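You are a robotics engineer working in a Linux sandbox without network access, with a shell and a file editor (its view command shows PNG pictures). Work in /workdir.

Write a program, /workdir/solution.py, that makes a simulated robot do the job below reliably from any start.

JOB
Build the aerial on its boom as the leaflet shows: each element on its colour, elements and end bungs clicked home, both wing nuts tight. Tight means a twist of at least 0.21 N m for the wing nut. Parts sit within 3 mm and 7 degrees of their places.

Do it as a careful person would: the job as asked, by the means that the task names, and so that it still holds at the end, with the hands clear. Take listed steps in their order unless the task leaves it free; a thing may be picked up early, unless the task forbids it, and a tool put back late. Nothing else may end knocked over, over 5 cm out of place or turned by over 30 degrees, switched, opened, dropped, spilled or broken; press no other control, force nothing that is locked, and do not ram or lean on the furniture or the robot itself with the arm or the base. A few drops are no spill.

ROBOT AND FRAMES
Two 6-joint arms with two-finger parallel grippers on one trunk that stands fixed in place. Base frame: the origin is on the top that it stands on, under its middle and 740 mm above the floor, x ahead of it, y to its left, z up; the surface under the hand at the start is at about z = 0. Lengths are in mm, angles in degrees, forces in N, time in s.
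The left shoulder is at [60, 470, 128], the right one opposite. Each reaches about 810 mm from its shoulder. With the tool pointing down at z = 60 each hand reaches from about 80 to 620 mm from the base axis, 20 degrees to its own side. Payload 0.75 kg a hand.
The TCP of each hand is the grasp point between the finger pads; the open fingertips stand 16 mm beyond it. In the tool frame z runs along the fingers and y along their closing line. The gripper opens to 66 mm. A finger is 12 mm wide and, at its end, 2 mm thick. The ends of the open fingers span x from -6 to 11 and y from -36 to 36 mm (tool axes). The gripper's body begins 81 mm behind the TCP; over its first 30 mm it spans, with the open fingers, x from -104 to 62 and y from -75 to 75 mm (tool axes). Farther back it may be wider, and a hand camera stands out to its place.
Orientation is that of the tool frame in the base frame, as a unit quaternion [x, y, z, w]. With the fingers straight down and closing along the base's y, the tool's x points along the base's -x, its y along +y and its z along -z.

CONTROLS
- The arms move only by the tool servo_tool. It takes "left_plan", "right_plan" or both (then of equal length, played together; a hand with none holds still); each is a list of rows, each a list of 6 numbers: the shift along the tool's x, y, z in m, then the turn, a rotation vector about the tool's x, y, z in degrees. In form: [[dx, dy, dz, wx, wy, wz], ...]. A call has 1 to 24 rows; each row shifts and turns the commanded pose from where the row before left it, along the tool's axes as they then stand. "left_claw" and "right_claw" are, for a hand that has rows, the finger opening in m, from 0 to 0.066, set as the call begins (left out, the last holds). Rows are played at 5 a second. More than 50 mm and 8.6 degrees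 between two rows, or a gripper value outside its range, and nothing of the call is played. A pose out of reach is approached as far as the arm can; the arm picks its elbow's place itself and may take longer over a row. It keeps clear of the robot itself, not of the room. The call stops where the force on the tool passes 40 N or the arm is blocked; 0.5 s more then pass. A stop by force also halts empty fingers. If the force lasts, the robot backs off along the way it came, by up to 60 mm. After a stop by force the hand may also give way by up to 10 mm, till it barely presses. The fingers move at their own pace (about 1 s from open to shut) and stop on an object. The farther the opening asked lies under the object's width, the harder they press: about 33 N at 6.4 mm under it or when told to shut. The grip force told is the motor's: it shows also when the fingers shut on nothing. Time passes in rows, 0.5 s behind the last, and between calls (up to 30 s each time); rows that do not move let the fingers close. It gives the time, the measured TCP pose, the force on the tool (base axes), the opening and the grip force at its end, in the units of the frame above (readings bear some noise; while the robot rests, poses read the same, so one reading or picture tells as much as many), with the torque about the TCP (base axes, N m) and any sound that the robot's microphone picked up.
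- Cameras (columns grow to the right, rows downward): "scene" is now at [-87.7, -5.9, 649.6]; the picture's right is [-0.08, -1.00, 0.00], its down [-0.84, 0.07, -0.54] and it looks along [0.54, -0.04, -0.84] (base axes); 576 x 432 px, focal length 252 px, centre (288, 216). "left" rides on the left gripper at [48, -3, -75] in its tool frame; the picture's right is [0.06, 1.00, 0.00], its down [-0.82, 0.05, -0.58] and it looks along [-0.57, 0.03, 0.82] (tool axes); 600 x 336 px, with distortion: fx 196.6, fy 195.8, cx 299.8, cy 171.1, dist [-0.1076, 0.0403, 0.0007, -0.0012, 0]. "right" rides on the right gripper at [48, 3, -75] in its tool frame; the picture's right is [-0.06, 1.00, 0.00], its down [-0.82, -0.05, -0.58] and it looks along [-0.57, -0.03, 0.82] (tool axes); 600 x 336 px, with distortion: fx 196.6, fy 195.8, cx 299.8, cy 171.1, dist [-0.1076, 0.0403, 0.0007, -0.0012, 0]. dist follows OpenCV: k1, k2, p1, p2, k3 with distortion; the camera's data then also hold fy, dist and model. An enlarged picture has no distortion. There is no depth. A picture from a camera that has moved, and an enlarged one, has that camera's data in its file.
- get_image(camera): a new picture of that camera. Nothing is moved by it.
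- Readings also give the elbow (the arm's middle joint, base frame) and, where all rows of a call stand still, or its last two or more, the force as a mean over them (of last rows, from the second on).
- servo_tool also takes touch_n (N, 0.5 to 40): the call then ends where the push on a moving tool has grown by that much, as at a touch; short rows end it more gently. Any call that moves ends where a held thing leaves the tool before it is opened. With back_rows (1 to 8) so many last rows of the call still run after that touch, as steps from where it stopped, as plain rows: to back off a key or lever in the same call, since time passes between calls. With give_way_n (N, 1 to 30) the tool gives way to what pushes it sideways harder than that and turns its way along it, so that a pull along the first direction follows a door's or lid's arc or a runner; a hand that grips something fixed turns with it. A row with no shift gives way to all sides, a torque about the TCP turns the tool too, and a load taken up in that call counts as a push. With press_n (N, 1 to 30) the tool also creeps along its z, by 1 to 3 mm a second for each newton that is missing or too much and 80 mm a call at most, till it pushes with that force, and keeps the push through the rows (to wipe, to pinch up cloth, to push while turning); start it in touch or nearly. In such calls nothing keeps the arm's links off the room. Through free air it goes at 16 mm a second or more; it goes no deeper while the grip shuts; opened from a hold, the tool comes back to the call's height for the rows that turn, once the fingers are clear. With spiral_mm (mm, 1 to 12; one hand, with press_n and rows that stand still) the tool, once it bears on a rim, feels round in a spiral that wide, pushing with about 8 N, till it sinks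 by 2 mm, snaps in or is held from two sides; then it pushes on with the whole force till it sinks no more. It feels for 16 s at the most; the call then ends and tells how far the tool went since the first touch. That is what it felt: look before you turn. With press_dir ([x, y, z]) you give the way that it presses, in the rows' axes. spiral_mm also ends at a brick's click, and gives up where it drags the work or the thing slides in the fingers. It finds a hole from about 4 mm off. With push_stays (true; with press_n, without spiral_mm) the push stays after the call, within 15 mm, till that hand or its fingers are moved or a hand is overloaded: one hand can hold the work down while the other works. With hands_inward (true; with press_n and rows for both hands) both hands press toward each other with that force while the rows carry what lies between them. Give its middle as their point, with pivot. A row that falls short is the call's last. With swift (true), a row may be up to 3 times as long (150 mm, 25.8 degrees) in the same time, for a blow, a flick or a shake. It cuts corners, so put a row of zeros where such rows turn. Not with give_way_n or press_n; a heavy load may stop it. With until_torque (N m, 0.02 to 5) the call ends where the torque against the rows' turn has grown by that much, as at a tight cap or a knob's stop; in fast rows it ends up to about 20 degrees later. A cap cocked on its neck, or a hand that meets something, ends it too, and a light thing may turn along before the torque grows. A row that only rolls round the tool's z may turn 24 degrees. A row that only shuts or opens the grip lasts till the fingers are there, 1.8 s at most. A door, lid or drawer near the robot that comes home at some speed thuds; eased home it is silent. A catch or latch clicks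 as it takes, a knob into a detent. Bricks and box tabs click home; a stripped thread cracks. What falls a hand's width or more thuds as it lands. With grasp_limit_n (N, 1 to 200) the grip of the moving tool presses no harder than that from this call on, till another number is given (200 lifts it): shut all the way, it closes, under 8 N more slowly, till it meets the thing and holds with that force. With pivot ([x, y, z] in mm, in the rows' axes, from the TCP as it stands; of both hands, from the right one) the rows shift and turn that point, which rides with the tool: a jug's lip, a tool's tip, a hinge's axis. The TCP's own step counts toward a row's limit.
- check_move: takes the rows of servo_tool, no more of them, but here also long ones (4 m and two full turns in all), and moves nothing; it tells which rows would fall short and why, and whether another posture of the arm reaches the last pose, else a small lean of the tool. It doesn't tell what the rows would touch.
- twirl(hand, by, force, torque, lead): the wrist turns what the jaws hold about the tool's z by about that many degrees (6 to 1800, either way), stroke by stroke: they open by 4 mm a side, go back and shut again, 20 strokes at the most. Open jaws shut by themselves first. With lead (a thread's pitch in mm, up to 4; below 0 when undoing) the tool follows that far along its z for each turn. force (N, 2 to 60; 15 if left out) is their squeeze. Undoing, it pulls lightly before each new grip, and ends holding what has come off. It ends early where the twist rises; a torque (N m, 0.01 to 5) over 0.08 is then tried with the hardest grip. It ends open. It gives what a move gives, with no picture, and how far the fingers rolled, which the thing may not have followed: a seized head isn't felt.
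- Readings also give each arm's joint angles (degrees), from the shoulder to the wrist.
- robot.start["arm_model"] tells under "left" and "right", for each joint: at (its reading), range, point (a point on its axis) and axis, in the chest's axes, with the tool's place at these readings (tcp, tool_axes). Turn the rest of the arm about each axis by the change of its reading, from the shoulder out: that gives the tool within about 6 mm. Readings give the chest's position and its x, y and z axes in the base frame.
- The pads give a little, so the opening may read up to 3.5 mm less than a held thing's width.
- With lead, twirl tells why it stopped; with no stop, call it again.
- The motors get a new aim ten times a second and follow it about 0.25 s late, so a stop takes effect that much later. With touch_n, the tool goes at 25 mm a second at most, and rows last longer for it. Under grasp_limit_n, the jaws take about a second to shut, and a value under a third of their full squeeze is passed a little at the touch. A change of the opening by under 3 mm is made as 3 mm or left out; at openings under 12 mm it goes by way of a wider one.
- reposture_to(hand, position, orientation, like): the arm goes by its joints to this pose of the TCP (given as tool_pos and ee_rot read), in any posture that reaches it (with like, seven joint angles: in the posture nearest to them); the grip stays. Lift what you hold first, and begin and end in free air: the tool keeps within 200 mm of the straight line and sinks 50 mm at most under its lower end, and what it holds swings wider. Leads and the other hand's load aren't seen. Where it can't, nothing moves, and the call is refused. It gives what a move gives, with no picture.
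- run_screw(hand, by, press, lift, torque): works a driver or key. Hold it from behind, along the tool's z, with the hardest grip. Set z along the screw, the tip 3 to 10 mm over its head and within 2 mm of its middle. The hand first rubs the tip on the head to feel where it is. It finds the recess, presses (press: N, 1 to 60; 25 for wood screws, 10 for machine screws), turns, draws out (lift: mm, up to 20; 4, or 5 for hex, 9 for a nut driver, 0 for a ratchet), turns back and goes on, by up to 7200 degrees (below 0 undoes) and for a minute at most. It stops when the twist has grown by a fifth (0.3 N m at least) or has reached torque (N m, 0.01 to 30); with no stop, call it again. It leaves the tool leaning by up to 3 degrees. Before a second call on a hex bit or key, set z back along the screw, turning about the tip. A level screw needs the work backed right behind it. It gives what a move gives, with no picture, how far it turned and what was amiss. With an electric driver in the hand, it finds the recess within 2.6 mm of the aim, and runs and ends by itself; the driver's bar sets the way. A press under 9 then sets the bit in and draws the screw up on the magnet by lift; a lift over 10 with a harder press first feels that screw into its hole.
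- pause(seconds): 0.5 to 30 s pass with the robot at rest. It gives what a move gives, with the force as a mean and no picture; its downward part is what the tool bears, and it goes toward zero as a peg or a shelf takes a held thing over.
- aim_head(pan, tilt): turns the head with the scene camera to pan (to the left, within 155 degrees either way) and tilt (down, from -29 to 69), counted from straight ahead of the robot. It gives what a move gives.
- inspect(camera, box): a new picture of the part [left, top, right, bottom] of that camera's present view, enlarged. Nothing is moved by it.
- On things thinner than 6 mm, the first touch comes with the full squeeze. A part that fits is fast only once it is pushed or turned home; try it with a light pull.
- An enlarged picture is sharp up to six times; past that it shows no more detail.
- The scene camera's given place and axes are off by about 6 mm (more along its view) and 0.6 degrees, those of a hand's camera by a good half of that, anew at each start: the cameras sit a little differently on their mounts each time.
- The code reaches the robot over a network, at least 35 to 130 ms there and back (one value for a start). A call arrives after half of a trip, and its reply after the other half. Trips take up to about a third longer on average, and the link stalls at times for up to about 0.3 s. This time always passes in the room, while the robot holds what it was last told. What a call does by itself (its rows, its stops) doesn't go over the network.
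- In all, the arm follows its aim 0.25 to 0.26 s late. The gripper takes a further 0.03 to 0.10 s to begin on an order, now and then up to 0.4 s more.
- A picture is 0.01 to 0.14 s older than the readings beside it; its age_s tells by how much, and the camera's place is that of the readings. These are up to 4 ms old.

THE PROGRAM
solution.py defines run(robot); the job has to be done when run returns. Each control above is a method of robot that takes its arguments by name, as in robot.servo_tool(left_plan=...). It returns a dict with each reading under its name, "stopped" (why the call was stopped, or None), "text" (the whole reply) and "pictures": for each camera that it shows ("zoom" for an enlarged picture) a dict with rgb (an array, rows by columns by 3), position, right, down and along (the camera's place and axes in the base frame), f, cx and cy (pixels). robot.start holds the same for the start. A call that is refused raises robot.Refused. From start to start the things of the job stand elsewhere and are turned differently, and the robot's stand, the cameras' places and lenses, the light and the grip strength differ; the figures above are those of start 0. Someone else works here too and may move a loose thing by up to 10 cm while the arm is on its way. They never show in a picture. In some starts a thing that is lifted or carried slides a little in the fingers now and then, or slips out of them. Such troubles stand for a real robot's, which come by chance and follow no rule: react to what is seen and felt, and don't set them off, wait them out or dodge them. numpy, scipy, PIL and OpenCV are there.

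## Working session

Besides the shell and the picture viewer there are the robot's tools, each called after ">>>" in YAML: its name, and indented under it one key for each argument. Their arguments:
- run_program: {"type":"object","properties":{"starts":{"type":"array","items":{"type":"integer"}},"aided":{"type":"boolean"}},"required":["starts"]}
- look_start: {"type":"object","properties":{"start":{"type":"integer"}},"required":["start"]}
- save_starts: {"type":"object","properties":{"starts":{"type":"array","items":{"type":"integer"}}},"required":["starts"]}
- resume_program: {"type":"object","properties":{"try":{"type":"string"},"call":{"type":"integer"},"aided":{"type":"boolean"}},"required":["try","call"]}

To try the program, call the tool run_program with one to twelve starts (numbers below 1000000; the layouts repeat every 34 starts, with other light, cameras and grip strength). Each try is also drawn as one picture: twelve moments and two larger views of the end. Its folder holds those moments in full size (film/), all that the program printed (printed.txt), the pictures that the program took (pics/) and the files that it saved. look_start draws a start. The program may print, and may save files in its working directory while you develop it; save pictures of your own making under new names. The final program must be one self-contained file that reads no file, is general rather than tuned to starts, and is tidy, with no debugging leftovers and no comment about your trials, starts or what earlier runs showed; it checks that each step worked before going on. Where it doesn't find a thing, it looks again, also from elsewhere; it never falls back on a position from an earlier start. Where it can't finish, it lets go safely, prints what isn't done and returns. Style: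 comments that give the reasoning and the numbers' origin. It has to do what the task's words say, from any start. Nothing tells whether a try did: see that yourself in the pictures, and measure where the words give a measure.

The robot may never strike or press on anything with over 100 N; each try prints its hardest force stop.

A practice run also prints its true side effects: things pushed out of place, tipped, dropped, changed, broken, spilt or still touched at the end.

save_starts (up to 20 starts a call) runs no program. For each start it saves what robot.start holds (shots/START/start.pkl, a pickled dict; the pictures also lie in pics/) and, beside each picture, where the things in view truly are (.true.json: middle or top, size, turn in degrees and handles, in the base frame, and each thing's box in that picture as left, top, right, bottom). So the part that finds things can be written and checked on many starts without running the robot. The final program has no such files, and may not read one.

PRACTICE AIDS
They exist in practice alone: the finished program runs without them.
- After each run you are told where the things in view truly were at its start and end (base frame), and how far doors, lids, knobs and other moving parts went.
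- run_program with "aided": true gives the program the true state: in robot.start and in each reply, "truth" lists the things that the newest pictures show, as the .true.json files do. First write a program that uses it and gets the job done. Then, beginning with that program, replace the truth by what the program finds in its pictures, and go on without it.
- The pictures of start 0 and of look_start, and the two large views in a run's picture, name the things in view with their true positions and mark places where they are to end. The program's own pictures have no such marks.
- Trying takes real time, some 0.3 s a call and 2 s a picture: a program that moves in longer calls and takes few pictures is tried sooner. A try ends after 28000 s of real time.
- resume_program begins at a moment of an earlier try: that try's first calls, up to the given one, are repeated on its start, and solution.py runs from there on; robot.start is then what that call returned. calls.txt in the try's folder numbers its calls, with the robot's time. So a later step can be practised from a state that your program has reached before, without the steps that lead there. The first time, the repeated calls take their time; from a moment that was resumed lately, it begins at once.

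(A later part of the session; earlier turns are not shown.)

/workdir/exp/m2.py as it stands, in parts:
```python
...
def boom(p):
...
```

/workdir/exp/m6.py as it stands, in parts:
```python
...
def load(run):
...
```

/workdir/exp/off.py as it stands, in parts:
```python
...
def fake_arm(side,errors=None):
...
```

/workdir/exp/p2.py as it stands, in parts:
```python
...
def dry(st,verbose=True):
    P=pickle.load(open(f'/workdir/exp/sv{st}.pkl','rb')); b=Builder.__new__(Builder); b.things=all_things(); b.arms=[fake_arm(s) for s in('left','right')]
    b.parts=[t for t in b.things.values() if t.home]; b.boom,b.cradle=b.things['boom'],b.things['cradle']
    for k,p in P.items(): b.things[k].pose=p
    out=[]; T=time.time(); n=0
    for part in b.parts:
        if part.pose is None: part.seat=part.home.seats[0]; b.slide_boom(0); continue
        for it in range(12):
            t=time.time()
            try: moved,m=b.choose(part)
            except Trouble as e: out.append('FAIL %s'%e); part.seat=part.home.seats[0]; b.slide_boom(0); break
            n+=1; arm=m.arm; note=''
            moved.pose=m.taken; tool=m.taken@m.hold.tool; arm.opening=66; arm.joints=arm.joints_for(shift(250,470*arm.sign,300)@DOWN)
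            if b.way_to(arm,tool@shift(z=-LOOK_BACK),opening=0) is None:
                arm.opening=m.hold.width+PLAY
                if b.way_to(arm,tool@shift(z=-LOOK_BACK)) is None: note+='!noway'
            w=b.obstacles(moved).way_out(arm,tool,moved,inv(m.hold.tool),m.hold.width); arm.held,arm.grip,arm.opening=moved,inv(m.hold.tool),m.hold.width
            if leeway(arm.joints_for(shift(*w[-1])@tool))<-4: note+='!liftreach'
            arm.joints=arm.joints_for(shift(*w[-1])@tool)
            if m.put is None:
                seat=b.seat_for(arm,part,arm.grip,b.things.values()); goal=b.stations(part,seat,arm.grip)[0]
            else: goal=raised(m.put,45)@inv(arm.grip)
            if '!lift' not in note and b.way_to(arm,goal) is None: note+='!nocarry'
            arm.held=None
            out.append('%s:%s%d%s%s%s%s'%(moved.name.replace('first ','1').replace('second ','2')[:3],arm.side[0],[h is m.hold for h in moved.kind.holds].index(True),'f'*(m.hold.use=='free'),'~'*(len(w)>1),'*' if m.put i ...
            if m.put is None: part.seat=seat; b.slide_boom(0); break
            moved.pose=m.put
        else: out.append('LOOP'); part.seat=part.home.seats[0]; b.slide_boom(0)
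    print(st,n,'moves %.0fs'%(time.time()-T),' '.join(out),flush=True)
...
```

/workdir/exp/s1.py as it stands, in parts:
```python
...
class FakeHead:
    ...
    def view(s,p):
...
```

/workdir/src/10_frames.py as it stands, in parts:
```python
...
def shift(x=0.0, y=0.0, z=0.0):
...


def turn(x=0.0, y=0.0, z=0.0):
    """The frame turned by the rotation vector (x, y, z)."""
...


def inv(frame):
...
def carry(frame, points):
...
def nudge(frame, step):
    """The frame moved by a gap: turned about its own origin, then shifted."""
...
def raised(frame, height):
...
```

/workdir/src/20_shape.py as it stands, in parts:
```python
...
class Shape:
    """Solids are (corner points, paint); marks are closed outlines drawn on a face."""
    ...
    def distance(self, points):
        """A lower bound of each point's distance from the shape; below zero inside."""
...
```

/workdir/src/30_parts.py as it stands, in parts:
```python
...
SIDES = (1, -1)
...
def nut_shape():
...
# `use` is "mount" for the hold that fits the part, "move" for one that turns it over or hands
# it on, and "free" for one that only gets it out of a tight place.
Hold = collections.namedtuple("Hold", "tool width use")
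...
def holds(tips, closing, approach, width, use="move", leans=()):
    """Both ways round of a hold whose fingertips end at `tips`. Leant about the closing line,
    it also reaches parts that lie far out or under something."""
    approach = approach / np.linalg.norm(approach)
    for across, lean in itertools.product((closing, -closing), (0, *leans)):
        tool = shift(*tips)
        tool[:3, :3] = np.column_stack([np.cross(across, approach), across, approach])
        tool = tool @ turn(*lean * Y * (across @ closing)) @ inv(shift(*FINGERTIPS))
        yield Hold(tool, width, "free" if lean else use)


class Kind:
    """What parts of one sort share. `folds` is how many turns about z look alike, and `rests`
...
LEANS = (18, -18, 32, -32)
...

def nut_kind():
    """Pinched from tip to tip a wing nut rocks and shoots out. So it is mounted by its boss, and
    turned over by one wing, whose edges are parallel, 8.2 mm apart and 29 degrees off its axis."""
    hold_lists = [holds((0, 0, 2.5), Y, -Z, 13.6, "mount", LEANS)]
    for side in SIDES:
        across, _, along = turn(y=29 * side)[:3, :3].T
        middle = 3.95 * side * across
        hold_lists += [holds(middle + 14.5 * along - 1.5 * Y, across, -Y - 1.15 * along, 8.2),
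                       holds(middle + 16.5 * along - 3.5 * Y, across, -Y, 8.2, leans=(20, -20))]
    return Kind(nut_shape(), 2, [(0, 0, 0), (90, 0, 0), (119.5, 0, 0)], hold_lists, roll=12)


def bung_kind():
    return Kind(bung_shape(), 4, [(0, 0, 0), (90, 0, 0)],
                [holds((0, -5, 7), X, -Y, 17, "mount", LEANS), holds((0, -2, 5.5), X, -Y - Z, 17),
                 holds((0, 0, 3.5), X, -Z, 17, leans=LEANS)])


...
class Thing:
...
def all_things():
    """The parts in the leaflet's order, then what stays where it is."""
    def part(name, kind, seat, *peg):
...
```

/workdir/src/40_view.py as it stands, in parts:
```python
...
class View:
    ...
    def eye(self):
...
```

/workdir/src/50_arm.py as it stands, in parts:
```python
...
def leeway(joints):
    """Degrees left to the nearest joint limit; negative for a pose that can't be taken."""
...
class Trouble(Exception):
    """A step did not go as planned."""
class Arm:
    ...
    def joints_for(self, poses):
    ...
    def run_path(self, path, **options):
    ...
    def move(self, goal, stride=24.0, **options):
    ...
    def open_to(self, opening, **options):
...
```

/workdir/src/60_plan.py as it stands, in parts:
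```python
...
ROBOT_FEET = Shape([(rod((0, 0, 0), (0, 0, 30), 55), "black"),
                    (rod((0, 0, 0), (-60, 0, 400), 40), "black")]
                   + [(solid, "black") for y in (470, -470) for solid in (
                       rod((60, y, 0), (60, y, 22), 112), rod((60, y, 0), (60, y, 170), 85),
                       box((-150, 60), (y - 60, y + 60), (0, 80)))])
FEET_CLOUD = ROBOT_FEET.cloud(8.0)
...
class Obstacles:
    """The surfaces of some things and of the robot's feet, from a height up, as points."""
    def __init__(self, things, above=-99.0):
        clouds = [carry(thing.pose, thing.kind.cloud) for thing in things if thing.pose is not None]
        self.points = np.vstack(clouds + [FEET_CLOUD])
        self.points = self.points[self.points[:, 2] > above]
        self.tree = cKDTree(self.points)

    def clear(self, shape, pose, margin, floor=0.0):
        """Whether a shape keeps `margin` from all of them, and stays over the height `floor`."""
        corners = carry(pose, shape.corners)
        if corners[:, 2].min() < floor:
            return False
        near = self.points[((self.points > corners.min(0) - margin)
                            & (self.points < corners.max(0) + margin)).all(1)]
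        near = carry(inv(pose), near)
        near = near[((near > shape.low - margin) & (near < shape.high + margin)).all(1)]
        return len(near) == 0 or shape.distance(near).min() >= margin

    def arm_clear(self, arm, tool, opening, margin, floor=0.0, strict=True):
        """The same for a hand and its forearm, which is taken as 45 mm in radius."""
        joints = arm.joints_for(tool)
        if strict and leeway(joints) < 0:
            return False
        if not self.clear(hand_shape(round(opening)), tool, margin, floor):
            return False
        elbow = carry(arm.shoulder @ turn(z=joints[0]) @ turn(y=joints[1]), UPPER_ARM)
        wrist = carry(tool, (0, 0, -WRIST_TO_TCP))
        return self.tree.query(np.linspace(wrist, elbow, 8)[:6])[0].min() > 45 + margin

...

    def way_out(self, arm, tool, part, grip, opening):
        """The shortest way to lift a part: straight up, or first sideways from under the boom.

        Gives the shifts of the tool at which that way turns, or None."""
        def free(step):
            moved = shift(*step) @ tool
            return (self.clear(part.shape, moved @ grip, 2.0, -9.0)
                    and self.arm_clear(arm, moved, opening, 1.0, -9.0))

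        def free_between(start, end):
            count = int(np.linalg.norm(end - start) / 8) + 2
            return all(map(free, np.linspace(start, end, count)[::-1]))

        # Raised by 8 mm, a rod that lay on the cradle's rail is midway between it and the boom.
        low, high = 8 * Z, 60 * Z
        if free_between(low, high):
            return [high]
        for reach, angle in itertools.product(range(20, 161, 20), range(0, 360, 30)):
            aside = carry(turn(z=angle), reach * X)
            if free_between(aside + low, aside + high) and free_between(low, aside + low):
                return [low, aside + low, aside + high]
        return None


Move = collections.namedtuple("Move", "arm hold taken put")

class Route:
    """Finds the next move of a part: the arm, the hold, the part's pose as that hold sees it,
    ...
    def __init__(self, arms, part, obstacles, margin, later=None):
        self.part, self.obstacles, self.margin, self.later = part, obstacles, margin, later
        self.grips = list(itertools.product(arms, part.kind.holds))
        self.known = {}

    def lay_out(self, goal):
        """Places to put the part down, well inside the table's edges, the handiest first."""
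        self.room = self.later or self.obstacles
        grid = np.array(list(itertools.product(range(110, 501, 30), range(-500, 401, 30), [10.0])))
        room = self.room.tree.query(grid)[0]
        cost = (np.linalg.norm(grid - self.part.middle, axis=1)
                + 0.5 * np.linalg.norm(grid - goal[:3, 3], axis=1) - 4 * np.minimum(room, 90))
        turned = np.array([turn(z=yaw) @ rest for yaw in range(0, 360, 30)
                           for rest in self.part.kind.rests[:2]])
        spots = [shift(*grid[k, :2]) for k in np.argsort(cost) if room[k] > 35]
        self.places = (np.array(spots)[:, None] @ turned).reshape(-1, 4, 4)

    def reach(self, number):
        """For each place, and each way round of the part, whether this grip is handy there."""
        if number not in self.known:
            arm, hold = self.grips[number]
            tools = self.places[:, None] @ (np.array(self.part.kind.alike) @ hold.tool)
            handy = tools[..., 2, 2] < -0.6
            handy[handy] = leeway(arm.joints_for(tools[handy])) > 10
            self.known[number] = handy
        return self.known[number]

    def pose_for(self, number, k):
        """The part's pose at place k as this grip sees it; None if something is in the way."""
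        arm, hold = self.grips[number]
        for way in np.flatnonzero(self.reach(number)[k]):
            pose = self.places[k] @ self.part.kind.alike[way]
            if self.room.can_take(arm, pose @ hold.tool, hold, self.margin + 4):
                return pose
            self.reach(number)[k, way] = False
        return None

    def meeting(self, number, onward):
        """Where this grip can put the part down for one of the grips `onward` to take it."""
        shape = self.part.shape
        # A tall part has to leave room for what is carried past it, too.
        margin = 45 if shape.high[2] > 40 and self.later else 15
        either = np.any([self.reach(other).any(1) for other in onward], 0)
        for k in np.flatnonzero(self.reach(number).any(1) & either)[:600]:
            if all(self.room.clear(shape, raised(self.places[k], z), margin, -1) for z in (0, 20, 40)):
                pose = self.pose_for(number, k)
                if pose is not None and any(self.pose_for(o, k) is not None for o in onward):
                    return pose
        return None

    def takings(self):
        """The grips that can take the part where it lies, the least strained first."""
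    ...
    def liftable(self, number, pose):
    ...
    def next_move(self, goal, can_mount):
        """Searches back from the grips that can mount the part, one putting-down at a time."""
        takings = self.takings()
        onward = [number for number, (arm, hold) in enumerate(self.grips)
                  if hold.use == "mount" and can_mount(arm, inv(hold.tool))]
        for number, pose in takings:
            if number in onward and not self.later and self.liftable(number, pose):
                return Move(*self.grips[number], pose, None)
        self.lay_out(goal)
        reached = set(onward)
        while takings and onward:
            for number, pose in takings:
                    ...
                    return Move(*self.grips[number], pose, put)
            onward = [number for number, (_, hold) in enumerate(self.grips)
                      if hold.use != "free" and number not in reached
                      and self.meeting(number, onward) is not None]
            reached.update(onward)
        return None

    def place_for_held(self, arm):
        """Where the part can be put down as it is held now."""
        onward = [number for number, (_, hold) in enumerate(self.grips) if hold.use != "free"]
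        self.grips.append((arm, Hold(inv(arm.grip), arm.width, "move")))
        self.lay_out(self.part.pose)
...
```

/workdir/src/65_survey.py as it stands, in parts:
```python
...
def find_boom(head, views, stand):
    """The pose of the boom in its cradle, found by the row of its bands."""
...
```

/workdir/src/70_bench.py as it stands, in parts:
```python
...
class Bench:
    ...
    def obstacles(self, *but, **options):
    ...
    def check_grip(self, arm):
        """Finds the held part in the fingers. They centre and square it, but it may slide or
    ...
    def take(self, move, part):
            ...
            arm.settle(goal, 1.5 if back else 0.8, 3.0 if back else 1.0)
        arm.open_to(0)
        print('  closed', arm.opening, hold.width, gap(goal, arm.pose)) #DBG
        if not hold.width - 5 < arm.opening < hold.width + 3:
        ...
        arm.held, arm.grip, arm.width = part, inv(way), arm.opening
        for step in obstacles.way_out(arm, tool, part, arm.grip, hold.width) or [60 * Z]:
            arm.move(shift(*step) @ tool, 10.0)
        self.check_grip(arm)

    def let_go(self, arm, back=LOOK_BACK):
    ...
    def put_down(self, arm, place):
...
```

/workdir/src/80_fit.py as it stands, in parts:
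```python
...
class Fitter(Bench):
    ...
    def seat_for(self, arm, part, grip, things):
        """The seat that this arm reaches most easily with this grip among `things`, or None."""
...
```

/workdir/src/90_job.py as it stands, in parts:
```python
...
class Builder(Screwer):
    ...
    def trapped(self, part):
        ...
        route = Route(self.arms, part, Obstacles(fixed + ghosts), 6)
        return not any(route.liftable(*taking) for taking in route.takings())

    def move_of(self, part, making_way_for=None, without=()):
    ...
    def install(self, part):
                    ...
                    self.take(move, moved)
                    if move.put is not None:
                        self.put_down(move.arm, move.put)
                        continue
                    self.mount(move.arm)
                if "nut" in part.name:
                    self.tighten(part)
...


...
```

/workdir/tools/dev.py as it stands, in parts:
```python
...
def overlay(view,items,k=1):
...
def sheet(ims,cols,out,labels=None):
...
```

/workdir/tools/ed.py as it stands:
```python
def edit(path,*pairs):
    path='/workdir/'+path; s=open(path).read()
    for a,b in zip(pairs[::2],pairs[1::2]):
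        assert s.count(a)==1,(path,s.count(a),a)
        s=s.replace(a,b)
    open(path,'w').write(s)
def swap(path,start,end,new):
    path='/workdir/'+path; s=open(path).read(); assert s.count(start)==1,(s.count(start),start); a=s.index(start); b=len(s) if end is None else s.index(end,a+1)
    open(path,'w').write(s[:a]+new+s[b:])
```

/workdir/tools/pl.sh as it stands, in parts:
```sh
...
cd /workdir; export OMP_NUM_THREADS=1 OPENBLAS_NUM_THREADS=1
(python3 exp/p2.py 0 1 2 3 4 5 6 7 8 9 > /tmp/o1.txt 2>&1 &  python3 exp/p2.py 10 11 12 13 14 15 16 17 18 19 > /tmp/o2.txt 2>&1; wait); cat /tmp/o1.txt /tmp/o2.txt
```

View /tmp/a.png

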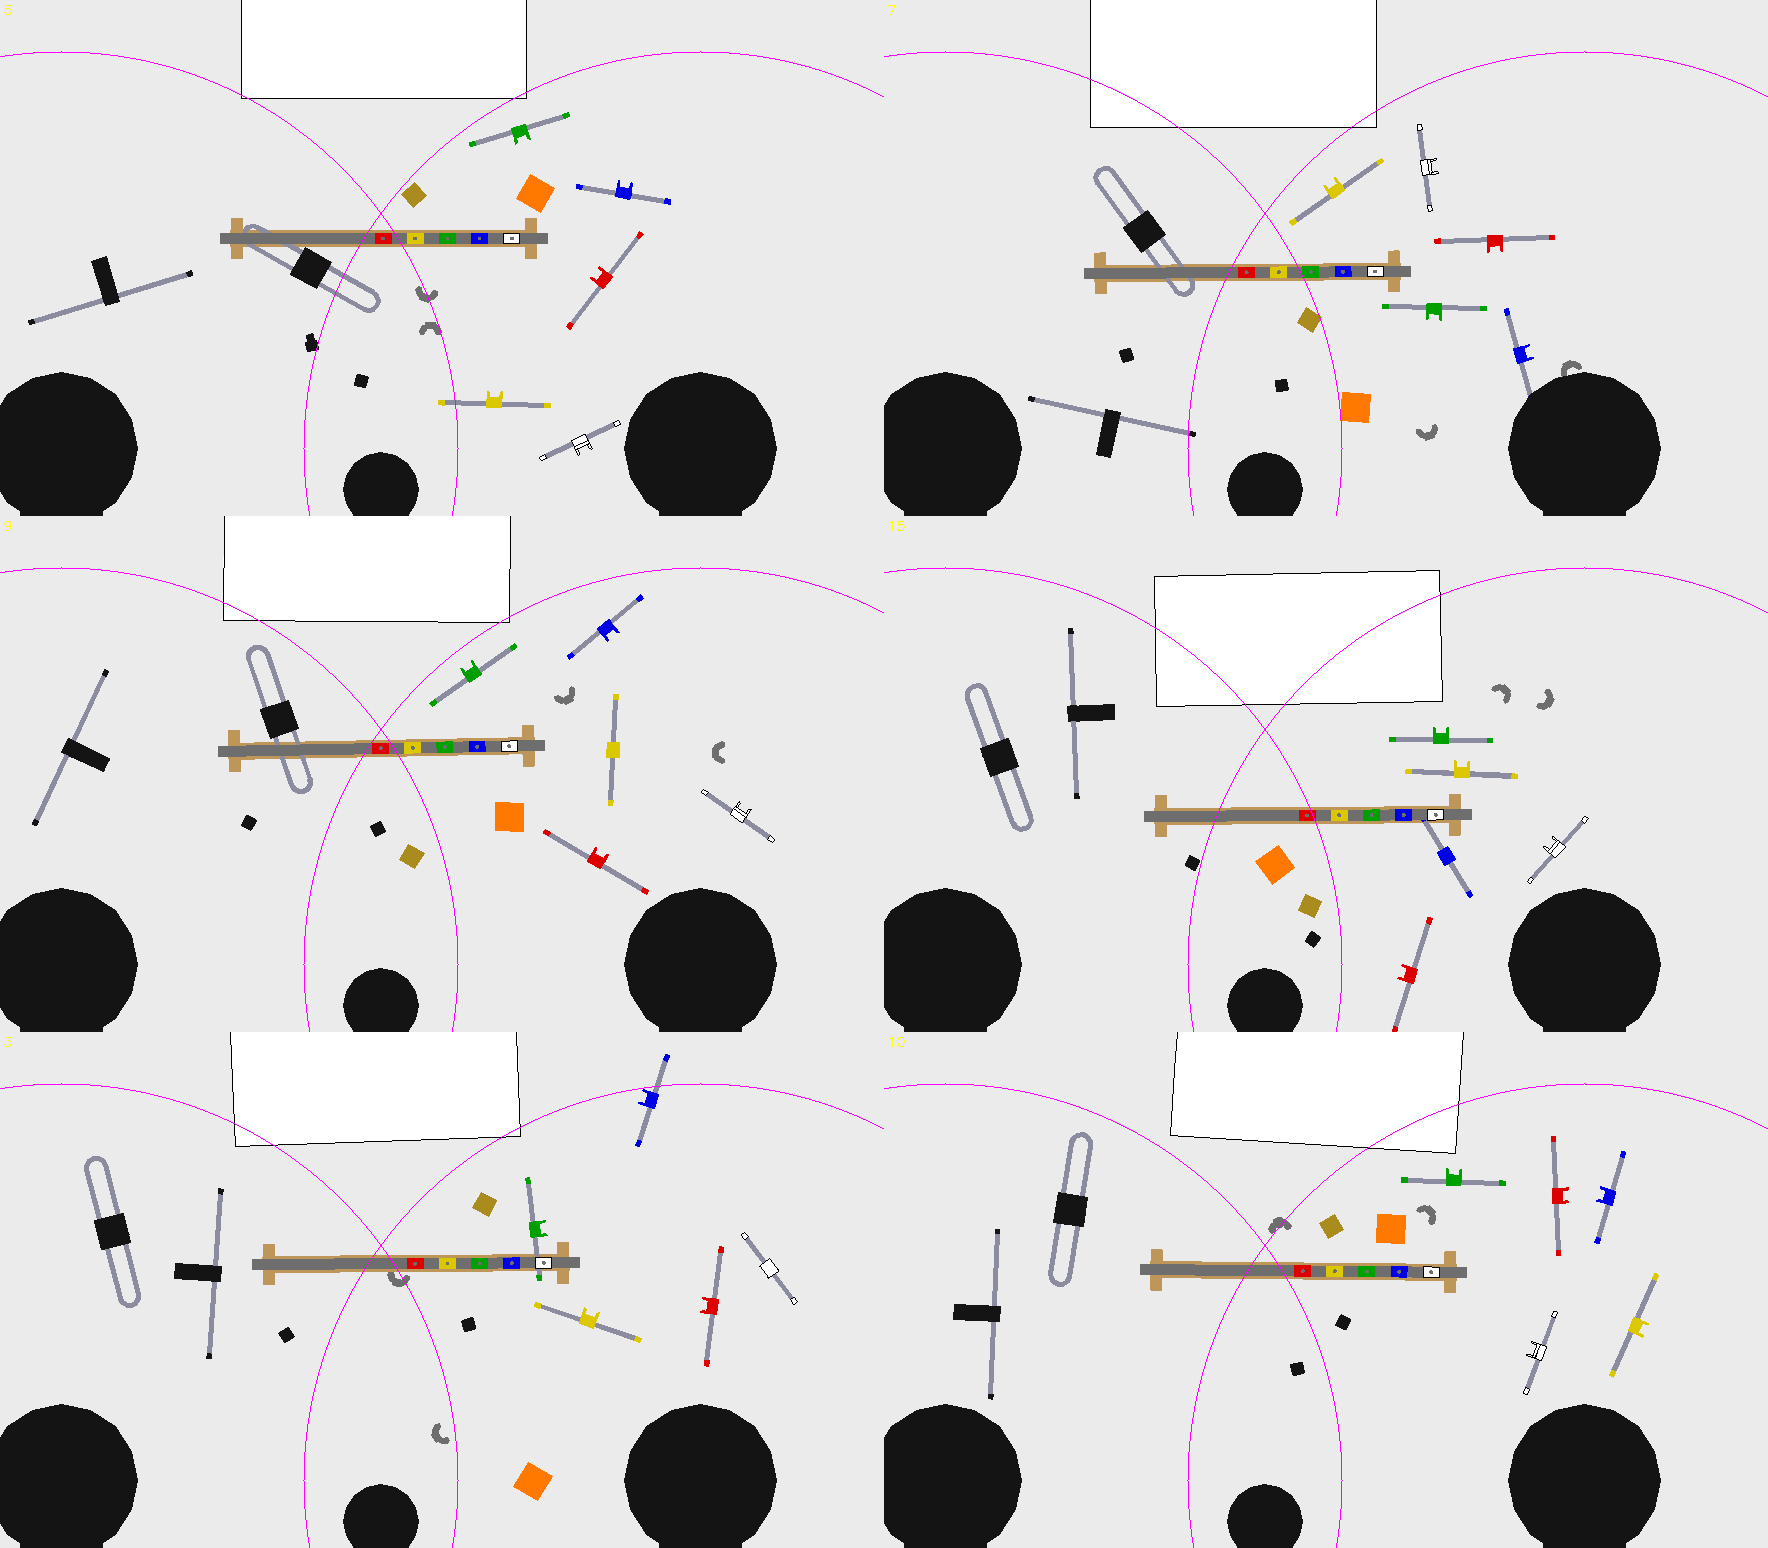

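```bash
cd /workdir && python3 - <<'E'
exec(open('/workdir/tools/ed.py').read())
swap('src/60_plan.py','    def clear(self','    def arm_clear(self','''    def room(self, shape, pose, enough):
        """How far a shape is from the nearest of them, as far as `enough`."""
        corners = carry(pose, shape.corners)
        low, high = corners.min(0) - enough, corners.max(0) + enough
        near = self.points[slice(*np.searchsorted(self.points[:, 1], (low[1], high[1])))]
        near = carry(inv(pose), near[((near > low) & (near < high)).all(1)])
        near = near[((near > shape.low - enough) & (near < shape.high + enough)).all(1)]
        return shape.distance(near).min(initial=enough)

    def clear(self, shape, pose, margin, floor=0.0):
        """Whether a shape keeps `margin` from all of them, and stays over the height `floor`."""
        return (carry(pose, shape.corners)[:, 2].min() >= floor
                and self.room(shape, pose, margin + 0.1) >= margin)

''')
edit('src/60_plan.py','''        self.points = np.vstack(clouds + [FEET_CLOUD])
        self.points = self.points[self.points[:, 2] > above]
        self.tree = cKDTree(self.points)
''','''        points = np.vstack(clouds + [FEET_CLOUD])
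        points = points[points[:, 2] > above]
        self.points, self.tree = points[np.argsort(points[:, 1])], cKDTree(points)
''')
swap('src/60_plan.py','    def way_out(self','Move = coll','''    def ways_out(self, part):
        """The ways to lift a part, as the shifts at which they turn: straight up, or first
        sideways from under the boom, the shortest first."""
        def free(way, margin):
            return all(self.room(part.shape, shift(*step) @ part.pose, 3) >= margin
                       for step in steps_along(way)[::-1])

        # Raised by 8 mm, a rod that lay on the cradle's rail is midway between it and the boom.
        low = max(8 * Z, 4 * Z, key=lambda low: self.room(part.shape, shift(*low) @ part.pose, 3))
        margin = min(2, self.room(part.shape, shift(*low) @ part.pose, 3) - 0.5)
        if free([low, 60 * Z], margin):
            yield [low, 60 * Z]
        for reach, angle in itertools.product(range(20, 181, 20), range(0, 360, 20)):
            aside = carry(turn(z=angle), reach * X)
            if free([aside + low, aside + 60 * Z], 5) and free([low, aside + low], margin):
                yield [low, aside + low, aside + 60 * Z]

    def way_out(self, arm, tool, opening, ways):
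        """The first of these ways on which the arm is clear too, or None."""
        return next((way for way in ways if all(self.arm_clear(arm, shift(*step) @ tool, opening, 1, -9)
                                                for step in steps_along(way)[::-1])), None)


def steps_along(way):
    return np.vstack([np.linspace(a, b, int(np.linalg.norm(b - a) / 8) + 2)
                      for a, b in zip(way, way[1:])])


''')
edit('src/60_plan.py','''        arm, hold = self.grips[number]
        return self.obstacles.way_out(arm, pose @ hold.tool, self.part, inv(hold.tool),
                                      hold.width) is not None
''','''        arm, hold = self.grips[number]
        self.ways, ways = itertools.tee(self.ways)
        return self.obstacles.way_out(arm, pose @ hold.tool, hold.width, ways) is not None
''','''        self.known = {}
''','''        self.known, self.ways = {}, obstacles.ways_out(part)
''','self.room = self.later or self.obstacles','self.around = self.later or self.obstacles','room = self.room.tree','room = self.around.tree','self.room.can_take','self.around.can_take','self.room.clear(shape','self.around.clear(shape',
'''            if all(self.around.clear(shape, raised(self.places[k], z), margin, -1) for z in (0, 20, 40)):''','''            if all(self.around.clear(shape, raised(self.places[k], z), margin, -1)
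                   for z in (0, 20, 40)):''')
edit('src/70_bench.py','''        for step in obstacles.way_out(arm, tool, part, arm.grip, hold.width) or [60 * Z]:
            arm.move(shift(*step) @ tool, 10.0)
''','''        way = obstacles.way_out(arm, tool, hold.width, obstacles.ways_out(part)) or [60 * Z]
        for step in way[len(way) == 2:]:
            arm.move(shift(*step) @ tool, 10.0)
''')
edit('exp/p2.py',"w=b.obstacles(moved).way_out(arm,tool,moved,inv(m.hold.tool),m.hold.width)","ob=b.obstacles(moved); w=ob.way_out(arm,tool,m.hold.width,ob.ways_out(moved))","'~'*(len(w)>1)","'~'*(len(w)>2)",
"            except Trouble as e: out.append('FAIL %s'%e);","            except Trouble as e: pickle.dump({k:(t.pose,t.seat) for k,t in b.things.items()},open('/tmp/fail%d_%s.pkl'%(st,part.name.replace(' ','_')),'wb')); out.append('FAIL %s'%e);")
E
export OMP_NUM_THREADS=1; (timeout 500 python3 exp/p2.py 5 6 7 8 9 3 > /tmp/o1.txt 2>&1 & timeout 500 python3 exp/p2.py 15 16 17 18 19 10 11 >/tmp/o2.txt 2>&1; wait); cat /tmp/o1.txt /tmp/o2.txt
```

```text
5 27 moves 59s 1bu:l0>(157,100) 1bu:r5* 2bu:r10>(163,20) 2bu:l0* blo:r0>(170,10) 2nu:r12>(207,95) red:r12>(302,-320) red:r10>(290,-320) red:r0* yel:r10>(140,-170) yel:r0* gre:r12>(270,-164) gre:r11>(260,-170) gre:r0* blu:r11>(440,-350) blu:r0* whi:r11>(110,-260) whi:r0* FAIL no hand can get at the dipole blo:l0* cov:r1f>(140,-80) cov:l0* ref:l0* 1nu:r11>(200,-50) 1nu:l0* 2nu:l12>(174,92) 2nu:l11>(170,100) 2nu:l0*
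6 25 moves 17s 1bu:r10>(260,-122) 1bu:r0* ref:l0>(418,206) 2bu:l10>(159,-86) 2bu:l0* cov:r0>(200,-110) red:r11>(290,-440) red:r0* yel:r10>(500,-410) yel:r0* gre:r10>(500,-320) gre:r0* blu:r12>(480,-494) blu:r11>(470,-500) blu:r0* whi:r10>(170,-260) whi:r0* dip:l0>(230,70) dip:r0* blo:r0* cov:r0* ref:l0* FAIL no hand can get at the first nut 2nu:r12>(222,-315) 2nu:r19>(170,-80) 2nu:l0*
7 23 moves 142s 1bu:r10>(240,16) 1bu:r0* 2bu:r10>(133,-9) 2bu:l0* blo:r0>(140,40) red:r11>(380,-350)[24s] red:r0*[25s] yel:r12>(434,-159)[27s] yel:r10>(410,-350)[16s] yel:r0*[16s] gre:r12>(242,-260) gre:r10>(230,-260) gre:r0* blu:r11>(230,-350) blu:r0* whi:r10>(470,-230) whi:r0* FAIL no hand can get at the dipole blo:l0* cov:r0>(110,-110) cov:l0* ref:l0* 1nu:r19>(110,-110) 1nu:l0* FAIL no hand can get at the second nut
8 23 moves 138s 1bu:l10>(103,-60) 1bu:r0* 2bu:l12>(170,40) 2bu:l10>(170,112) 2bu:l0* blo:r0>(290,-350)[26s] red:r10>(320,-500)[21s] red:r0*[20s] yel:r17>(99,-254)[19s] yel:r11>(110,-260)[18s] yel:r0*[18s] FAIL no hand can get at the green element blu:r10>(440,-410) blu:r0* whi:r12>(386,-279) whi:r11>(380,-290) whi:r0* dip:l0* blo:r0* cov:r0* ref:l0* 1nu:r12>(414,-162) 1nu:r11>(410,-230) 1nu:r0*
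9 25 moves 24s 1bu:l10>(159,93) 1bu:r5* 2bu:r10>(223,80) 2bu:l0* red:r11>(200,-290) red:r0* yel:r0* gre:r14f>(392,-350) gre:r11>(380,-350) gre:r0* blu:r17>(506,-369) blu:r10>(500,-380) blu:r0* whi:r12>(266,-489) whi:r11>(260,-500) whi:r0* FAIL no hand can get at the dipole blo:l0* cov:r0>(230,-80) cov:l0* ref:l0* 1nu:r12>(470,-280) 1nu:r11>(230,-80) 1nu:l0* 2nu:r19>(200,-80) 2nu:l0*
3 19 moves 61s 1bu:r11>(260,-127) 1bu:r5* 2bu:l10>(260,142) 2bu:l0* blo:r0>(230,-80) red:r10>(320,-470)[9s] red:r0*[10s] yel:r10>(260,-290)[9s] yel:r0*[9s] FAIL no hand can get at the green element blu:r10>(500,-350) blu:r0* whi:r0* dip:l0* blo:l0* cov:r0>(230,-80) cov:l0* ref:l5* FAIL no hand can get at the first nut 2nu:r11>(140,-80) 2nu:l0*
```

```bash
cd /workdir && cat > /tmp/t.py <<'E'
exec(open('/workdir/exp/off.py').read())
for st,name in((5,'dipole'),(7,'dipole'),(9,'dipole'),(3,'green element'),(8,'green element'),(15,'blue element')):
    P=pickle.load(open(f'/workdir/exp/sv{st}.pkl','rb')); things=all_things()
    for k,p in P.items(): things[k].pose=p
    p=things[name]; ob=Obstacles([things[k] for k in('boom','cradle','leaflet')]); arms=[fake_arm(s) for s in('left','right')]
    t=time.time(); W=list(itertools.islice(ob.ways_out(p),3))
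    print(st,name,[round(ob.room(p.shape,raised(p.pose,z),9),1) for z in(0,2,4,6,8,10)],[w[1].round() for w in W],'%.1f'%(time.time()-t))
    r=Route(arms,p,ob,5); T=r.takings(); print('   takings',[(r.grips[n][0].side[0],n%len(p.kind.holds),r.liftable(n,q)) for n,q in T][:12])
E
timeout 300 python3 /tmp/t.py
```

```text
5 dipole [np.float64(-2.0), np.float64(-0.6), np.float64(-0.7), np.float64(-0.6), np.float64(-0.2), np.float64(-0.7)] [] 0.1
   takings [('l', 2, False), ('l', 4, False), ('l', 1, False), ('l', 5, False)]
7 dipole [np.float64(-2.0), np.float64(-0.1), np.float64(1.9), np.float64(3.8), np.float64(5.7), np.float64(6.4)] [] 0.0
   takings [('l', 1, False), ('l', 5, False), ('l', 7, False), ('l', 8, False), ('l', 9, False), ('l', 10, False), ('l', 12, False), ('l', 13, False), ('l', 14, False), ('l', 15, False), ('l', 2, False), ('l', 4, False)]
9 dipole [np.float64(-2.1), np.float64(-0.1), np.float64(1.9), np.float64(3.8), np.float64(5.8), np.float64(6.5)] [] 0.0
   takings [('l', 7, False), ('l', 8, False), ('l', 12, False), ('l', 13, False), ('l', 10, False), ('l', 14, False)]
3 green element [np.float64(-2.4), np.float64(-1.4), np.float64(0.5), np.float64(2.5), np.float64(4.4), np.float64(6.4)] [] 0.0
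   takings [('r', 24, False), ('r', 40, False), ('r', 42, False), ('r', 45, False), ('r', 26, False), ('r', 29, False), ('r', 27, False), ('r', 43, False), ('r', 28, False), ('r', 44, False)]
8 green element [np.float64(-2.4), np.float64(-1.4), np.float64(0.5), np.float64(2.5), np.float64(4.5), np.float64(6.4)] [] 0.0
   takings [('r', 32, False), ('r', 33, False), ('r', 35, False), ('r', 36, False), ('r', 48, False), ('r', 49, False), ('r', 51, False), ('r', 52, False), ('r', 34, False), ('r', 37, False), ('r', 50, False), ('l', 33, False)]
15 blue element [np.float64(5.8), np.float64(6.2), np.float64(4.2), np.float64(2.3), np.float64(0.3), np.float64(-1.4)] [] 0.0
   takings [('r', 0, False), ('r', 5, False), ('r', 0, False), ('r', 5, False), ('r', 10, False), ('r', 30, False), ('r', 39, False), ('r', 46, False), ('r', 55, False), ('r', 47, False), ('r', 54, False), ('r', 31, False)]
```

```bash
cd /workdir && python3 - <<'E'
exec(open('/workdir/tools/ed.py').read())
edit('src/60_plan.py','shift(*step) @ part.pose, 3) >= margin','shift(*step) @ part.pose, 6) >= margin')
E
timeout 300 python3 /tmp/t.py | sed 's/np.float64//g'; cat > /tmp/t2.py <<'E'
exec(open('/workdir/exp/off.py').read())
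def load_fail(f):
    b=Builder.__new__(Builder); b.things=all_things(); b.arms=[fake_arm(s) for s in('left','right')]
    b.parts=[t for t in b.things.values() if t.home]; b.boom,b.cradle=b.things['boom'],b.things['cradle']
    for k,(p,s) in pickle.load(open(f,'rb')).items(): b.things[k].pose,b.things[k].seat=p,s
    return b
for f in sorted(glob.glob('/tmp/fail*nut.pkl')):
    b=load_fail(f); p=b.things[f.split('_',1)[1][:-4].replace('_',' ')]
    r=Route(b.arms,p,b.obstacles(p),2); T=r.takings(); H=len(p.kind.holds)
    print(f,p.middle,'takings',[(r.grips[n][0].side[0],n%H,r.liftable(n,q)) for n,q in T][:6],'mount',[(a.side[0],i) for a in b.arms for i,h in enumerate(p.kind.holds) if h.use=='mount' and b.seat_for(a,p,inv(h.tool),b.things.values()) is not None])
E
python3 /tmp/t2.py
```

```text
5 dipole [(-2.0), (-0.6), (-0.7), (-0.6), (-0.2), (-0.7)] [array([-38., -14.,   8.]), array([-60.,   0.,   8.]), array([-56., -21.,   8.])] 0.2
   takings [('l', 2, True), ('l', 4, True), ('l', 1, True), ('l', 5, True)]
7 dipole [(-2.0), (-0.1), (1.9), (3.8), (5.7), (6.4)] [array([56., 21.,  8.]), array([ 56., -21.,   8.]), array([61., 51.,  8.])] 0.1
   takings [('l', 1, True), ('l', 5, True), ('l', 7, True), ('l', 8, True), ('l', 9, True), ('l', 10, True), ('l', 12, True), ('l', 13, True), ('l', 14, True), ('l', 15, True), ('l', 2, True), ('l', 4, True)]
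9 dipole [(-2.1), (-0.1), (1.9), (3.8), (5.8), (6.5)] [] 0.2
   takings [('l', 7, False), ('l', 8, False), ('l', 12, False), ('l', 13, False), ('l', 10, False), ('l', 14, False)]
3 green element [(-2.4), (-1.4), (0.5), (2.5), (4.4), (6.4)] [array([40.,  0.,  8.]), array([60.,  0.,  8.]), array([56., 21.,  8.])] 0.0
   takings [('r', 24, True), ('r', 40, False), ('r', 42, True), ('r', 45, True), ('r', 26, True), ('r', 29, True), ('r', 27, True), ('r', 43, True), ('r', 28, False), ('r', 44, False)]
8 green element [(-2.4), (-1.4), (0.5), (2.5), (4.5), (6.4)] [array([60.,  0.,  8.]), array([56., 21.,  8.]), array([ 56., -21.,   8.])] 0.0
   takings [('r', 32, True), ('r', 33, True), ('r', 35, True), ('r', 36, True), ('r', 48, True), ('r', 49, True), ('r', 51, True), ('r', 52, True), ('r', 34, True), ('r', 37, False), ('r', 50, False), ('l', 33, True)]
15 blue element [(5.8), (6.2), (4.2), (2.3), (0.3), (-1.4)] [array([-15.,  13.,   4.]), array([-19.,   7.,   4.]), array([-20.,   0.,   4.])] 0.0
   takings [('r', 0, True), ('r', 5, True), ('r', 0, True), ('r', 5, True), ('r', 10, True), ('r', 30, True), ('r', 39, True), ('r', 46, True), ('r', 55, True), ('r', 47, True), ('r', 54, True), ('r', 31, True)]
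/tmp/fail3_first_nut.pkl [355.48 -25.59   6.8 ] takings [] mount [('l', 0), ('l', 5)]
/tmp/fail6_first_nut.pkl [ 465.96 -194.29    5.94] takings [] mount [('r', 0), ('r', 5)]
/tmp/fail7_second_nut.pkl [ 179.2  -448.29    6.8 ] takings [] mount [('l', 0), ('l', 5)]
```

```bash
cd /workdir && python3 - <<'E'
exec(open('/workdir/tools/ed.py').read())
swap('src/60_plan.py','    def ways_out(self','Move = coll','''    def ways_out(self, part, lifting=True):
        """The ways to lift a part, the shortest first: straight up, or first sideways from under
        the boom. Without `lifting` they end on the table, 30 mm clear of everything."""
        def room(motion):
            return self.room(part.shape, motion @ part.pose, 31)

        def step(x=0.0, y=0.0, z=0.0, yaw=0.0):
            return np.array([x, y, z, 0, 0, yaw])

        # Raised by 8 mm, a rod that lay on the cradle's rail is midway between it and the boom.
        low = max((8, 4), key=lambda z: min(room(shift(z=z)), 3)) if lifting else 2
        margin = min(2, room(shift(z=low)) - 0.5)
        asides = [step(*carry(turn(z=angle), reach * X)[:2], low, yaw) for reach in range(0, 181, 20)
                  for angle in range(0, 360 if reach else 1, 20) for yaw in (0, 30, -30, 60, -60)]
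        for aside in sorted(asides, key=lambda step: np.linalg.norm(step * (1, 1, 0, 0, 0, 3))):
            moved = aside[:2].any() or aside[5]
            rise = motions(part, aside, aside + step(z=60 - low)) if lifting else []
            if (all(room(motion) >= (5 if moved else margin) for motion in rise)
                    and (lifting or room(motions(part, aside, aside)[0]) > 30)):
                slide = motions(part, step(z=low), aside)
                if all(room(motion) >= margin for motion in slide):
                    yield [shift(z=low)] + slide + rise

    def way_out(self, arm, tool, opening, ways):
        """The first of these ways on which the arm is clear too, or None."""
        return next((way for way in ways if all(self.arm_clear(arm, motion @ tool, opening, 1, -9)
                                                for motion in way[::-1])), None)


def motions(part, start, end):
    """The motions, 8 mm or 4 degrees apart, between two steps of a part about its middle."""
    middle = shift(*part.middle)
    count = int(max(np.linalg.norm((end - start)[:3]) / 8, abs(end - start)[5] / 4)) + 1
    return [nudge(middle, step) @ inv(middle) for step in np.linspace(start, end, count + 1)[1:]]


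''')
edit('src/60_plan.py','''        self.known, self.ways = {}, obstacles.ways_out(part)
''','''        self.known, self.ways = {}, itertools.islice(obstacles.ways_out(part), 40)
''',
'''        takings = self.takings()
        onward = [number for number, (arm, hold) in enumerate(self.grips)
''','''        takings = self.takings()
        drags = [taking for taking in takings if self.grips[taking[0]][1].use == "drag"]
        takings = [taking for taking in takings if self.grips[taking[0]][1].use != "drag"]
        onward = [number for number, (arm, hold) in enumerate(self.grips)
''','''                      if hold.use != "free" and number not in reached
                      and self.meeting(number, onward) is not None]
            reached.update(onward)
        return None
''','''                      if hold.use in ("mount", "move") and number not in reached
                      and self.meeting(number, onward) is not None]
            reached.update(onward)
        for number, pose in drags if reached and not takings and self.margin < 3 else ():
            arm, hold = self.grips[number]
            way = self.obstacles.way_out(arm, pose @ hold.tool, hold.width,
                                         self.obstacles.ways_out(self.part, lifting=False))
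            if way is not None:
                return Move(arm, hold, pose, way[-1] @ pose)
        return None
''','''        onward = [number for number, (_, hold) in enumerate(self.grips) if hold.use != "free"]
''','''        onward = [number for number, (_, hold) in enumerate(self.grips)
                  if hold.use in ("mount", "move")]
''')
edit('src/70_bench.py','''        way = obstacles.way_out(arm, tool, hold.width, obstacles.ways_out(part)) or [60 * Z]
        for step in way[len(way) == 2:]:
            arm.move(shift(*step) @ tool, 10.0)
        self.check_grip(arm)
''','''        ways = obstacles.ways_out(part, hold.use != "drag")
        way = obstacles.way_out(arm, tool, hold.width, itertools.islice(ways, 40))
        if way is None:
            self.let_go(arm)
            raise Trouble("the %s is hemmed in" % part.name)
        arm.run_path([arm.joints_for(motion @ tool) for motion in way])
        if hold.use == "drag":
            self.let_go(arm)
        else:
            self.check_grip(arm)
''','''        arm.open_to(0)
        print('  closed\'''','''        arm.open_to(hold.width - 3 if hold.use == "drag" else 0)
        print('  closed\'''')
edit('src/90_job.py','''                    if move.put is not None:
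                        self.put_down(move.arm, move.put)
                        continue
''','''                    if move.put is not None:
                        if move.arm.held is not None:
                            self.put_down(move.arm, move.put)
                        continue
''','for taking in route.takings())','''for taking in route.takings()
                       if route.grips[taking[0]][1].use != "drag")''')
edit('src/30_parts.py','''# it on, and "free" for one that only gets it out of a tight place.''','''# it on, "free" for one that only gets it out of a tight place, and "drag" for one that does so
# along the table, being unsafe for lifting.''',
'yield Hold(tool, width, "free" if lean else use)','yield Hold(tool, width, "free" if lean and use != "drag" else use)')
swap('src/30_parts.py','def nut_kind','def bung_kind','''def nut_kind():
    """Pinched from tip to tip a wing nut rocks and shoots out. So it is mounted by its boss, and
    turned over by one wing, whose edges are parallel, 8.2 mm apart and 29 degrees off its axis."""
    hold_lists = [holds((0, 0, 2.5), Y, -Z, 13.6, "mount", LEANS)]
    up = turn(x=119.5)[2, :3]           # when it has tipped over on to the ends of its wings
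    for side in SIDES:
        across, _, along = turn(y=29 * side)[:3, :3].T
        middle, level = 3.95 * side * across, across - (across @ up) * up
        hold_lists += [holds(middle + 14.5 * along - 1.5 * Y, across, -Y - 1.15 * along, 8.2),
                       holds(middle + 16.5 * along - 3.5 * Y, across, -Y, 8.2, leans=LEANS),
                       holds(middle + 14.5 * along - 3 * up, level / np.linalg.norm(level), -up,
                             8.2, "free", (18, -18))]
    hold_lists.append(holds((0, -3.5, 10.5), X, -Y, 33, "drag", (20, -20, 35, -35, 48, -48)))
    return Kind(nut_shape(), 2, [(0, 0, 0), (90, 0, 0), (119.5, 0, 0)], hold_lists, roll=12)


''')
edit('exp/p2.py',"ob.ways_out(moved))","ob.ways_out(moved,m.hold.use!='drag'))","'~'*(len(w)>2)","'~'*bool(np.hypot(*(w[-1]@tool-tool)[:2,3])>1 or w[-1][0,0]<.99)+'D'*(m.hold.use=='drag')",
"if leeway(arm.joints_for(shift(*w[-1])@tool))<-4","if leeway(arm.joints_for(w[-1]@tool))<-4","arm.joints=arm.joints_for(shift(*w[-1])@tool)","arm.joints=arm.joints_for(w[-1]@tool)")
E
export OMP_NUM_THREADS=1; rm /tmp/fail*; (timeout 500 python3 exp/p2.py 5 6 7 8 9 3 > /tmp/o1.txt 2>&1 & timeout 500 python3 exp/p2.py 15 16 17 18 19 10 11 >/tmp/o2.txt 2>&1; wait); cat /tmp/o1.txt /tmp/o2.txt; python3 /tmp/t2.py
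```

```text
5 28 moves 25s 1bu:l0>(157,100) 1bu:r5* 2bu:r10>(163,20) 2bu:l0* blo:r0>(170,10) 2nu:r12>(207,95) red:r12>(302,-320) red:r10>(290,-320) red:r0* yel:r10>(140,-170) yel:r0* gre:r12>(270,-164) gre:r11>(260,-170) gre:r0* blu:r11>(440,-350) blu:r0* whi:r11>(110,-260) whi:r0* dip:l2f~>(290,130) dip:l0* blo:l0* cov:r1f>(140,-80) cov:l0* ref:l0* 1nu:r11>(200,-50) 1nu:l0* 2nu:l29~>(170,100) 2nu:l0*
6 28 moves 23s 1bu:r10>(260,-122) 1bu:r0* ref:l0>(418,206) 2bu:l10>(159,-86) 2bu:l0* cov:r0>(200,-110) red:r11>(290,-440) red:r0* yel:r10>(500,-410) yel:r0* gre:r10>(500,-320) gre:r0* blu:r12>(480,-494) blu:r11>(470,-500) blu:r0* whi:r10>(170,-260) whi:r0* dip:l0>(230,70) dip:r0* blo:r0* cov:r0* ref:l0* 1nu:r24f>(200,-149) 1nu:r11>(200,-140) 1nu:r0* 2nu:r12>(222,-315) 2nu:r29>(170,-80) 2nu:l0*
7 25 moves 36s 1bu:r10>(240,16) 1bu:r0* 2bu:r10>(133,-9) 2bu:l0* blo:r0>(140,40) red:r11>(380,-350) red:r0* yel:r12>(434,-159) yel:r10>(410,-350) yel:r0* gre:r12>(242,-260) gre:r10>(230,-260) gre:r0* blu:r11>(230,-350) blu:r0* whi:r10>(470,-230) whi:r0* dip:l1f~>(440,160) dip:l0* blo:l0* cov:r0>(110,-110) cov:l0* ref:l0* 1nu:r29>(110,-110) 1nu:l0* FAIL no hand can get at the second nut
8 26 moves 24s 1bu:l10>(103,-60) 1bu:r0* 2bu:l12>(170,40) 2bu:l10>(170,112) 2bu:l0* gre:r32f~>(210,-104) blo:r0>(410,-20) red:r10>(320,-500) red:r0* yel:r17>(99,-254) yel:r11>(110,-260) yel:r0* gre:r10>(170,-200) gre:r0* blu:r10>(440,-410) blu:r0* whi:r12>(386,-279) whi:r11>(380,-290) whi:r0* dip:l0* blo:r0* cov:r0* ref:l0* 1nu:r12>(414,-162) 1nu:r11>(410,-230) 1nu:r0*
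9 27 moves 22s 1bu:l10>(159,93) 1bu:r5* 2bu:r10>(223,80) 2bu:l0* red:r11>(200,-290) red:r0* yel:r0* gre:r14f>(392,-350) gre:r11>(380,-350) gre:r0* blu:r17>(506,-369) blu:r10>(500,-380) blu:r0* whi:r12>(266,-489) whi:r11>(260,-500) whi:r0* dip:l7f~>(470,160) dip:l0* blo:l0* cov:r0>(230,-80) cov:l0* ref:l0* 1nu:r12>(470,-280) 1nu:r11>(230,-80) 1nu:l0* 2nu:r29>(200,-80) 2nu:l0*
3 25 moves 22s 1bu:r11>(260,-127) 1bu:r5* 2bu:l10>(260,142) 2bu:l0* blo:r0>(230,-80) 1nu:r43f>(165,62) red:r10>(320,-470) red:r0* yel:r10>(260,-290) yel:r0* gre:r24f~>(506,-279) gre:r11>(500,-290) gre:r0* blu:r10>(500,-350) blu:r0* whi:r0* dip:l0* blo:l0* cov:r0>(230,-80) cov:l0* ref:l5* 1nu:l11>(170,100) 1nu:l0* 2nu:r11>(140,-80) 2nu:l0*
15 27 moves 21s 1bu:r10>(122,-140) 1bu:r0* 2bu:l11>(180,93) 2bu:l0* cov:l0>(110,100) red:r12>(122,-200) red:r10>(110,-200) red:r0* yel:r12>(180,-164) yel:r10>(170,-170) yel:r0* gre:r17>(374,-309) gre:r10>(380,-320) gre:r0* blu:r0~* whi:r12>(260,-398) whi:r11>(260,-410) whi:r0* dip:l0* blo:r0* cov:l0* ref:l0* 1nu:r12>(410,-430) 1nu:r11>(410,-440) 1nu:r0* 2nu:r11>(110,-80) 2nu:l0*
16 24 moves 15s 1bu:l10>(260,57) 1bu:r0* 2bu:r10>(193,20) 2bu:l0* red:r10>(440,-500) red:r0* yel:r0* gre:r17>(506,-279) gre:r10>(500,-290) gre:r0* blu:r11>(260,-500) blu:r0* whi:r11>(440,-380) whi:r0* dip:l0* blo:l0* cov:r0>(200,-80) cov:l0* ref:l0* 1nu:r17>(110,-100) 1nu:r11>(110,-110) 1nu:l0* 2nu:r29~>(200,-80) 2nu:l0*
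17 24 moves 23s 1bu:r10>(260,-127) 1bu:r5* 2bu:l5* whi:r0>(470,-350) 2nu:r12>(230,-149) red:r10>(290,-470) red:r0* yel:r10>(440,-470) yel:r0* gre:r17>(500,-218) gre:r10>(290,-260) gre:r0* blu:r11>(350,-500) blu:r0* whi:r0* dip:l0>(170,100) dip:r0* blo:r0* cov:r0* ref:l0* 1nu:r29>(140,-80) 1nu:r0* 2nu:r11>(170,-80) 2nu:l0*
18 25 moves 18s 1bu:l10>(240,63) 1bu:r5* 2bu:l10>(270,-26) 2bu:l0* 2nu:r12>(140,-220) red:r10>(350,-500) red:r0* yel:r11~>(290,-140) yel:r0* gre:r12>(390,-404) gre:r11>(380,-410) gre:r0* blu:r11>(470,-440) blu:r0* whi:r11>(260,-410) whi:r0* dip:l0* blo:r0* cov:l0* ref:l0* 1nu:r12>(225,-192) 1nu:r29>(230,-200) 1nu:r0* 2nu:r11>(200,-80) 2nu:l0*
19 26 moves 19s 1bu:r11>(260,-67) 1bu:r5* 2bu:l10>(270,3) 2bu:l0* 2nu:r40f>(222,-315) red:r10>(260,-80) red:r0* yel:r12>(470,-398) yel:r10>(470,-410) yel:r0* gre:r10>(350,-470) gre:r0* blu:r11>(500,-500) blu:r0* whi:r11>(260,-440) whi:r0* dip:l0>(260,10) dip:r0* blo:r0* cov:l0>(260,70) cov:r0* ref:l0* 1nu:r29>(140,-260) 1nu:r0* 2nu:r29>(170,-80) 2nu:l0*
10 27 moves 26s 1bu:r10>(260,-127) 1bu:r5* 2bu:r10>(236,-60) 2bu:l5* blo:r0>(200,-80) cov:r0>(230,-230) 1nu:r25f>(170,60) red:r10>(440,-410) red:r0* yel:r11>(260,-500) yel:r0* gre:r10>(470,-350) gre:r0* blu:r10>(470,-500) blu:r0* whi:r12>(260,-368) whi:r11>(260,-380) whi:r0* dip:l0* blo:r0* cov:r0* ref:l5* 1nu:l11>(170,100) 1nu:l0* 2nu:r14f>(470,-280) 2nu:r11>(200,-80) 2nu:l0*
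11 28 moves 23s 1bu:l10>(210,63) 1bu:r5* 2bu:r10>(240,3) 2bu:l0* gre:r17>(272,-20) 1nu:r12>(170,-250) red:r12>(350,-512) red:r10>(380,-500) red:r0* yel:r10>(500,-380) yel:r0* gre:l10>(230,10) gre:r0* blu:r11>(320,-500) blu:r0* whi:r10>(290,-410) whi:r0* dip:l0>(200,70) dip:r0* blo:l0>(260,70) blo:r0* cov:r0* ref:l0* 1nu:r11>(170,-260) 1nu:r0* 2nu:r25f>(410,-490) 2nu:r29>(170,-80) 2nu:l0*
/tmp/fail7_second_nut.pkl [ 179.2  -448.29    6.8 ] takings [] mount [('l', 0), ('l', 5)]
```

```bash
cd /workdir && cat > /tmp/t.py <<'E'
src=open('/workdir/exp/s1.py').read().split("if __name__")[0]; exec(src)
st=7; P=pickle.load(open(f'/workdir/exp/sv{st}.pkl','rb')); things=all_things(); h=FakeHead(st); views=[h.view(p) for p in h.pics[:8]]
stand=Shape([(s,'') for k in('boom','cradle') for s in things[k].shape.solids])
with contextlib.redirect_stdout(io.StringIO()): find_boom(h,views,stand)
ims=[]
for k in(7,6,4,5):
    v=views[k]; v.blockers=[]; ims.append(overlay(v,[(ROBOT_FEET,np.eye(4)),(things['first nut'].shape,P['second nut'])],1.5))
sheet(ims,2,'/tmp/a.png')
E
python3 /tmp/t.py
```

```text
(no output)
```

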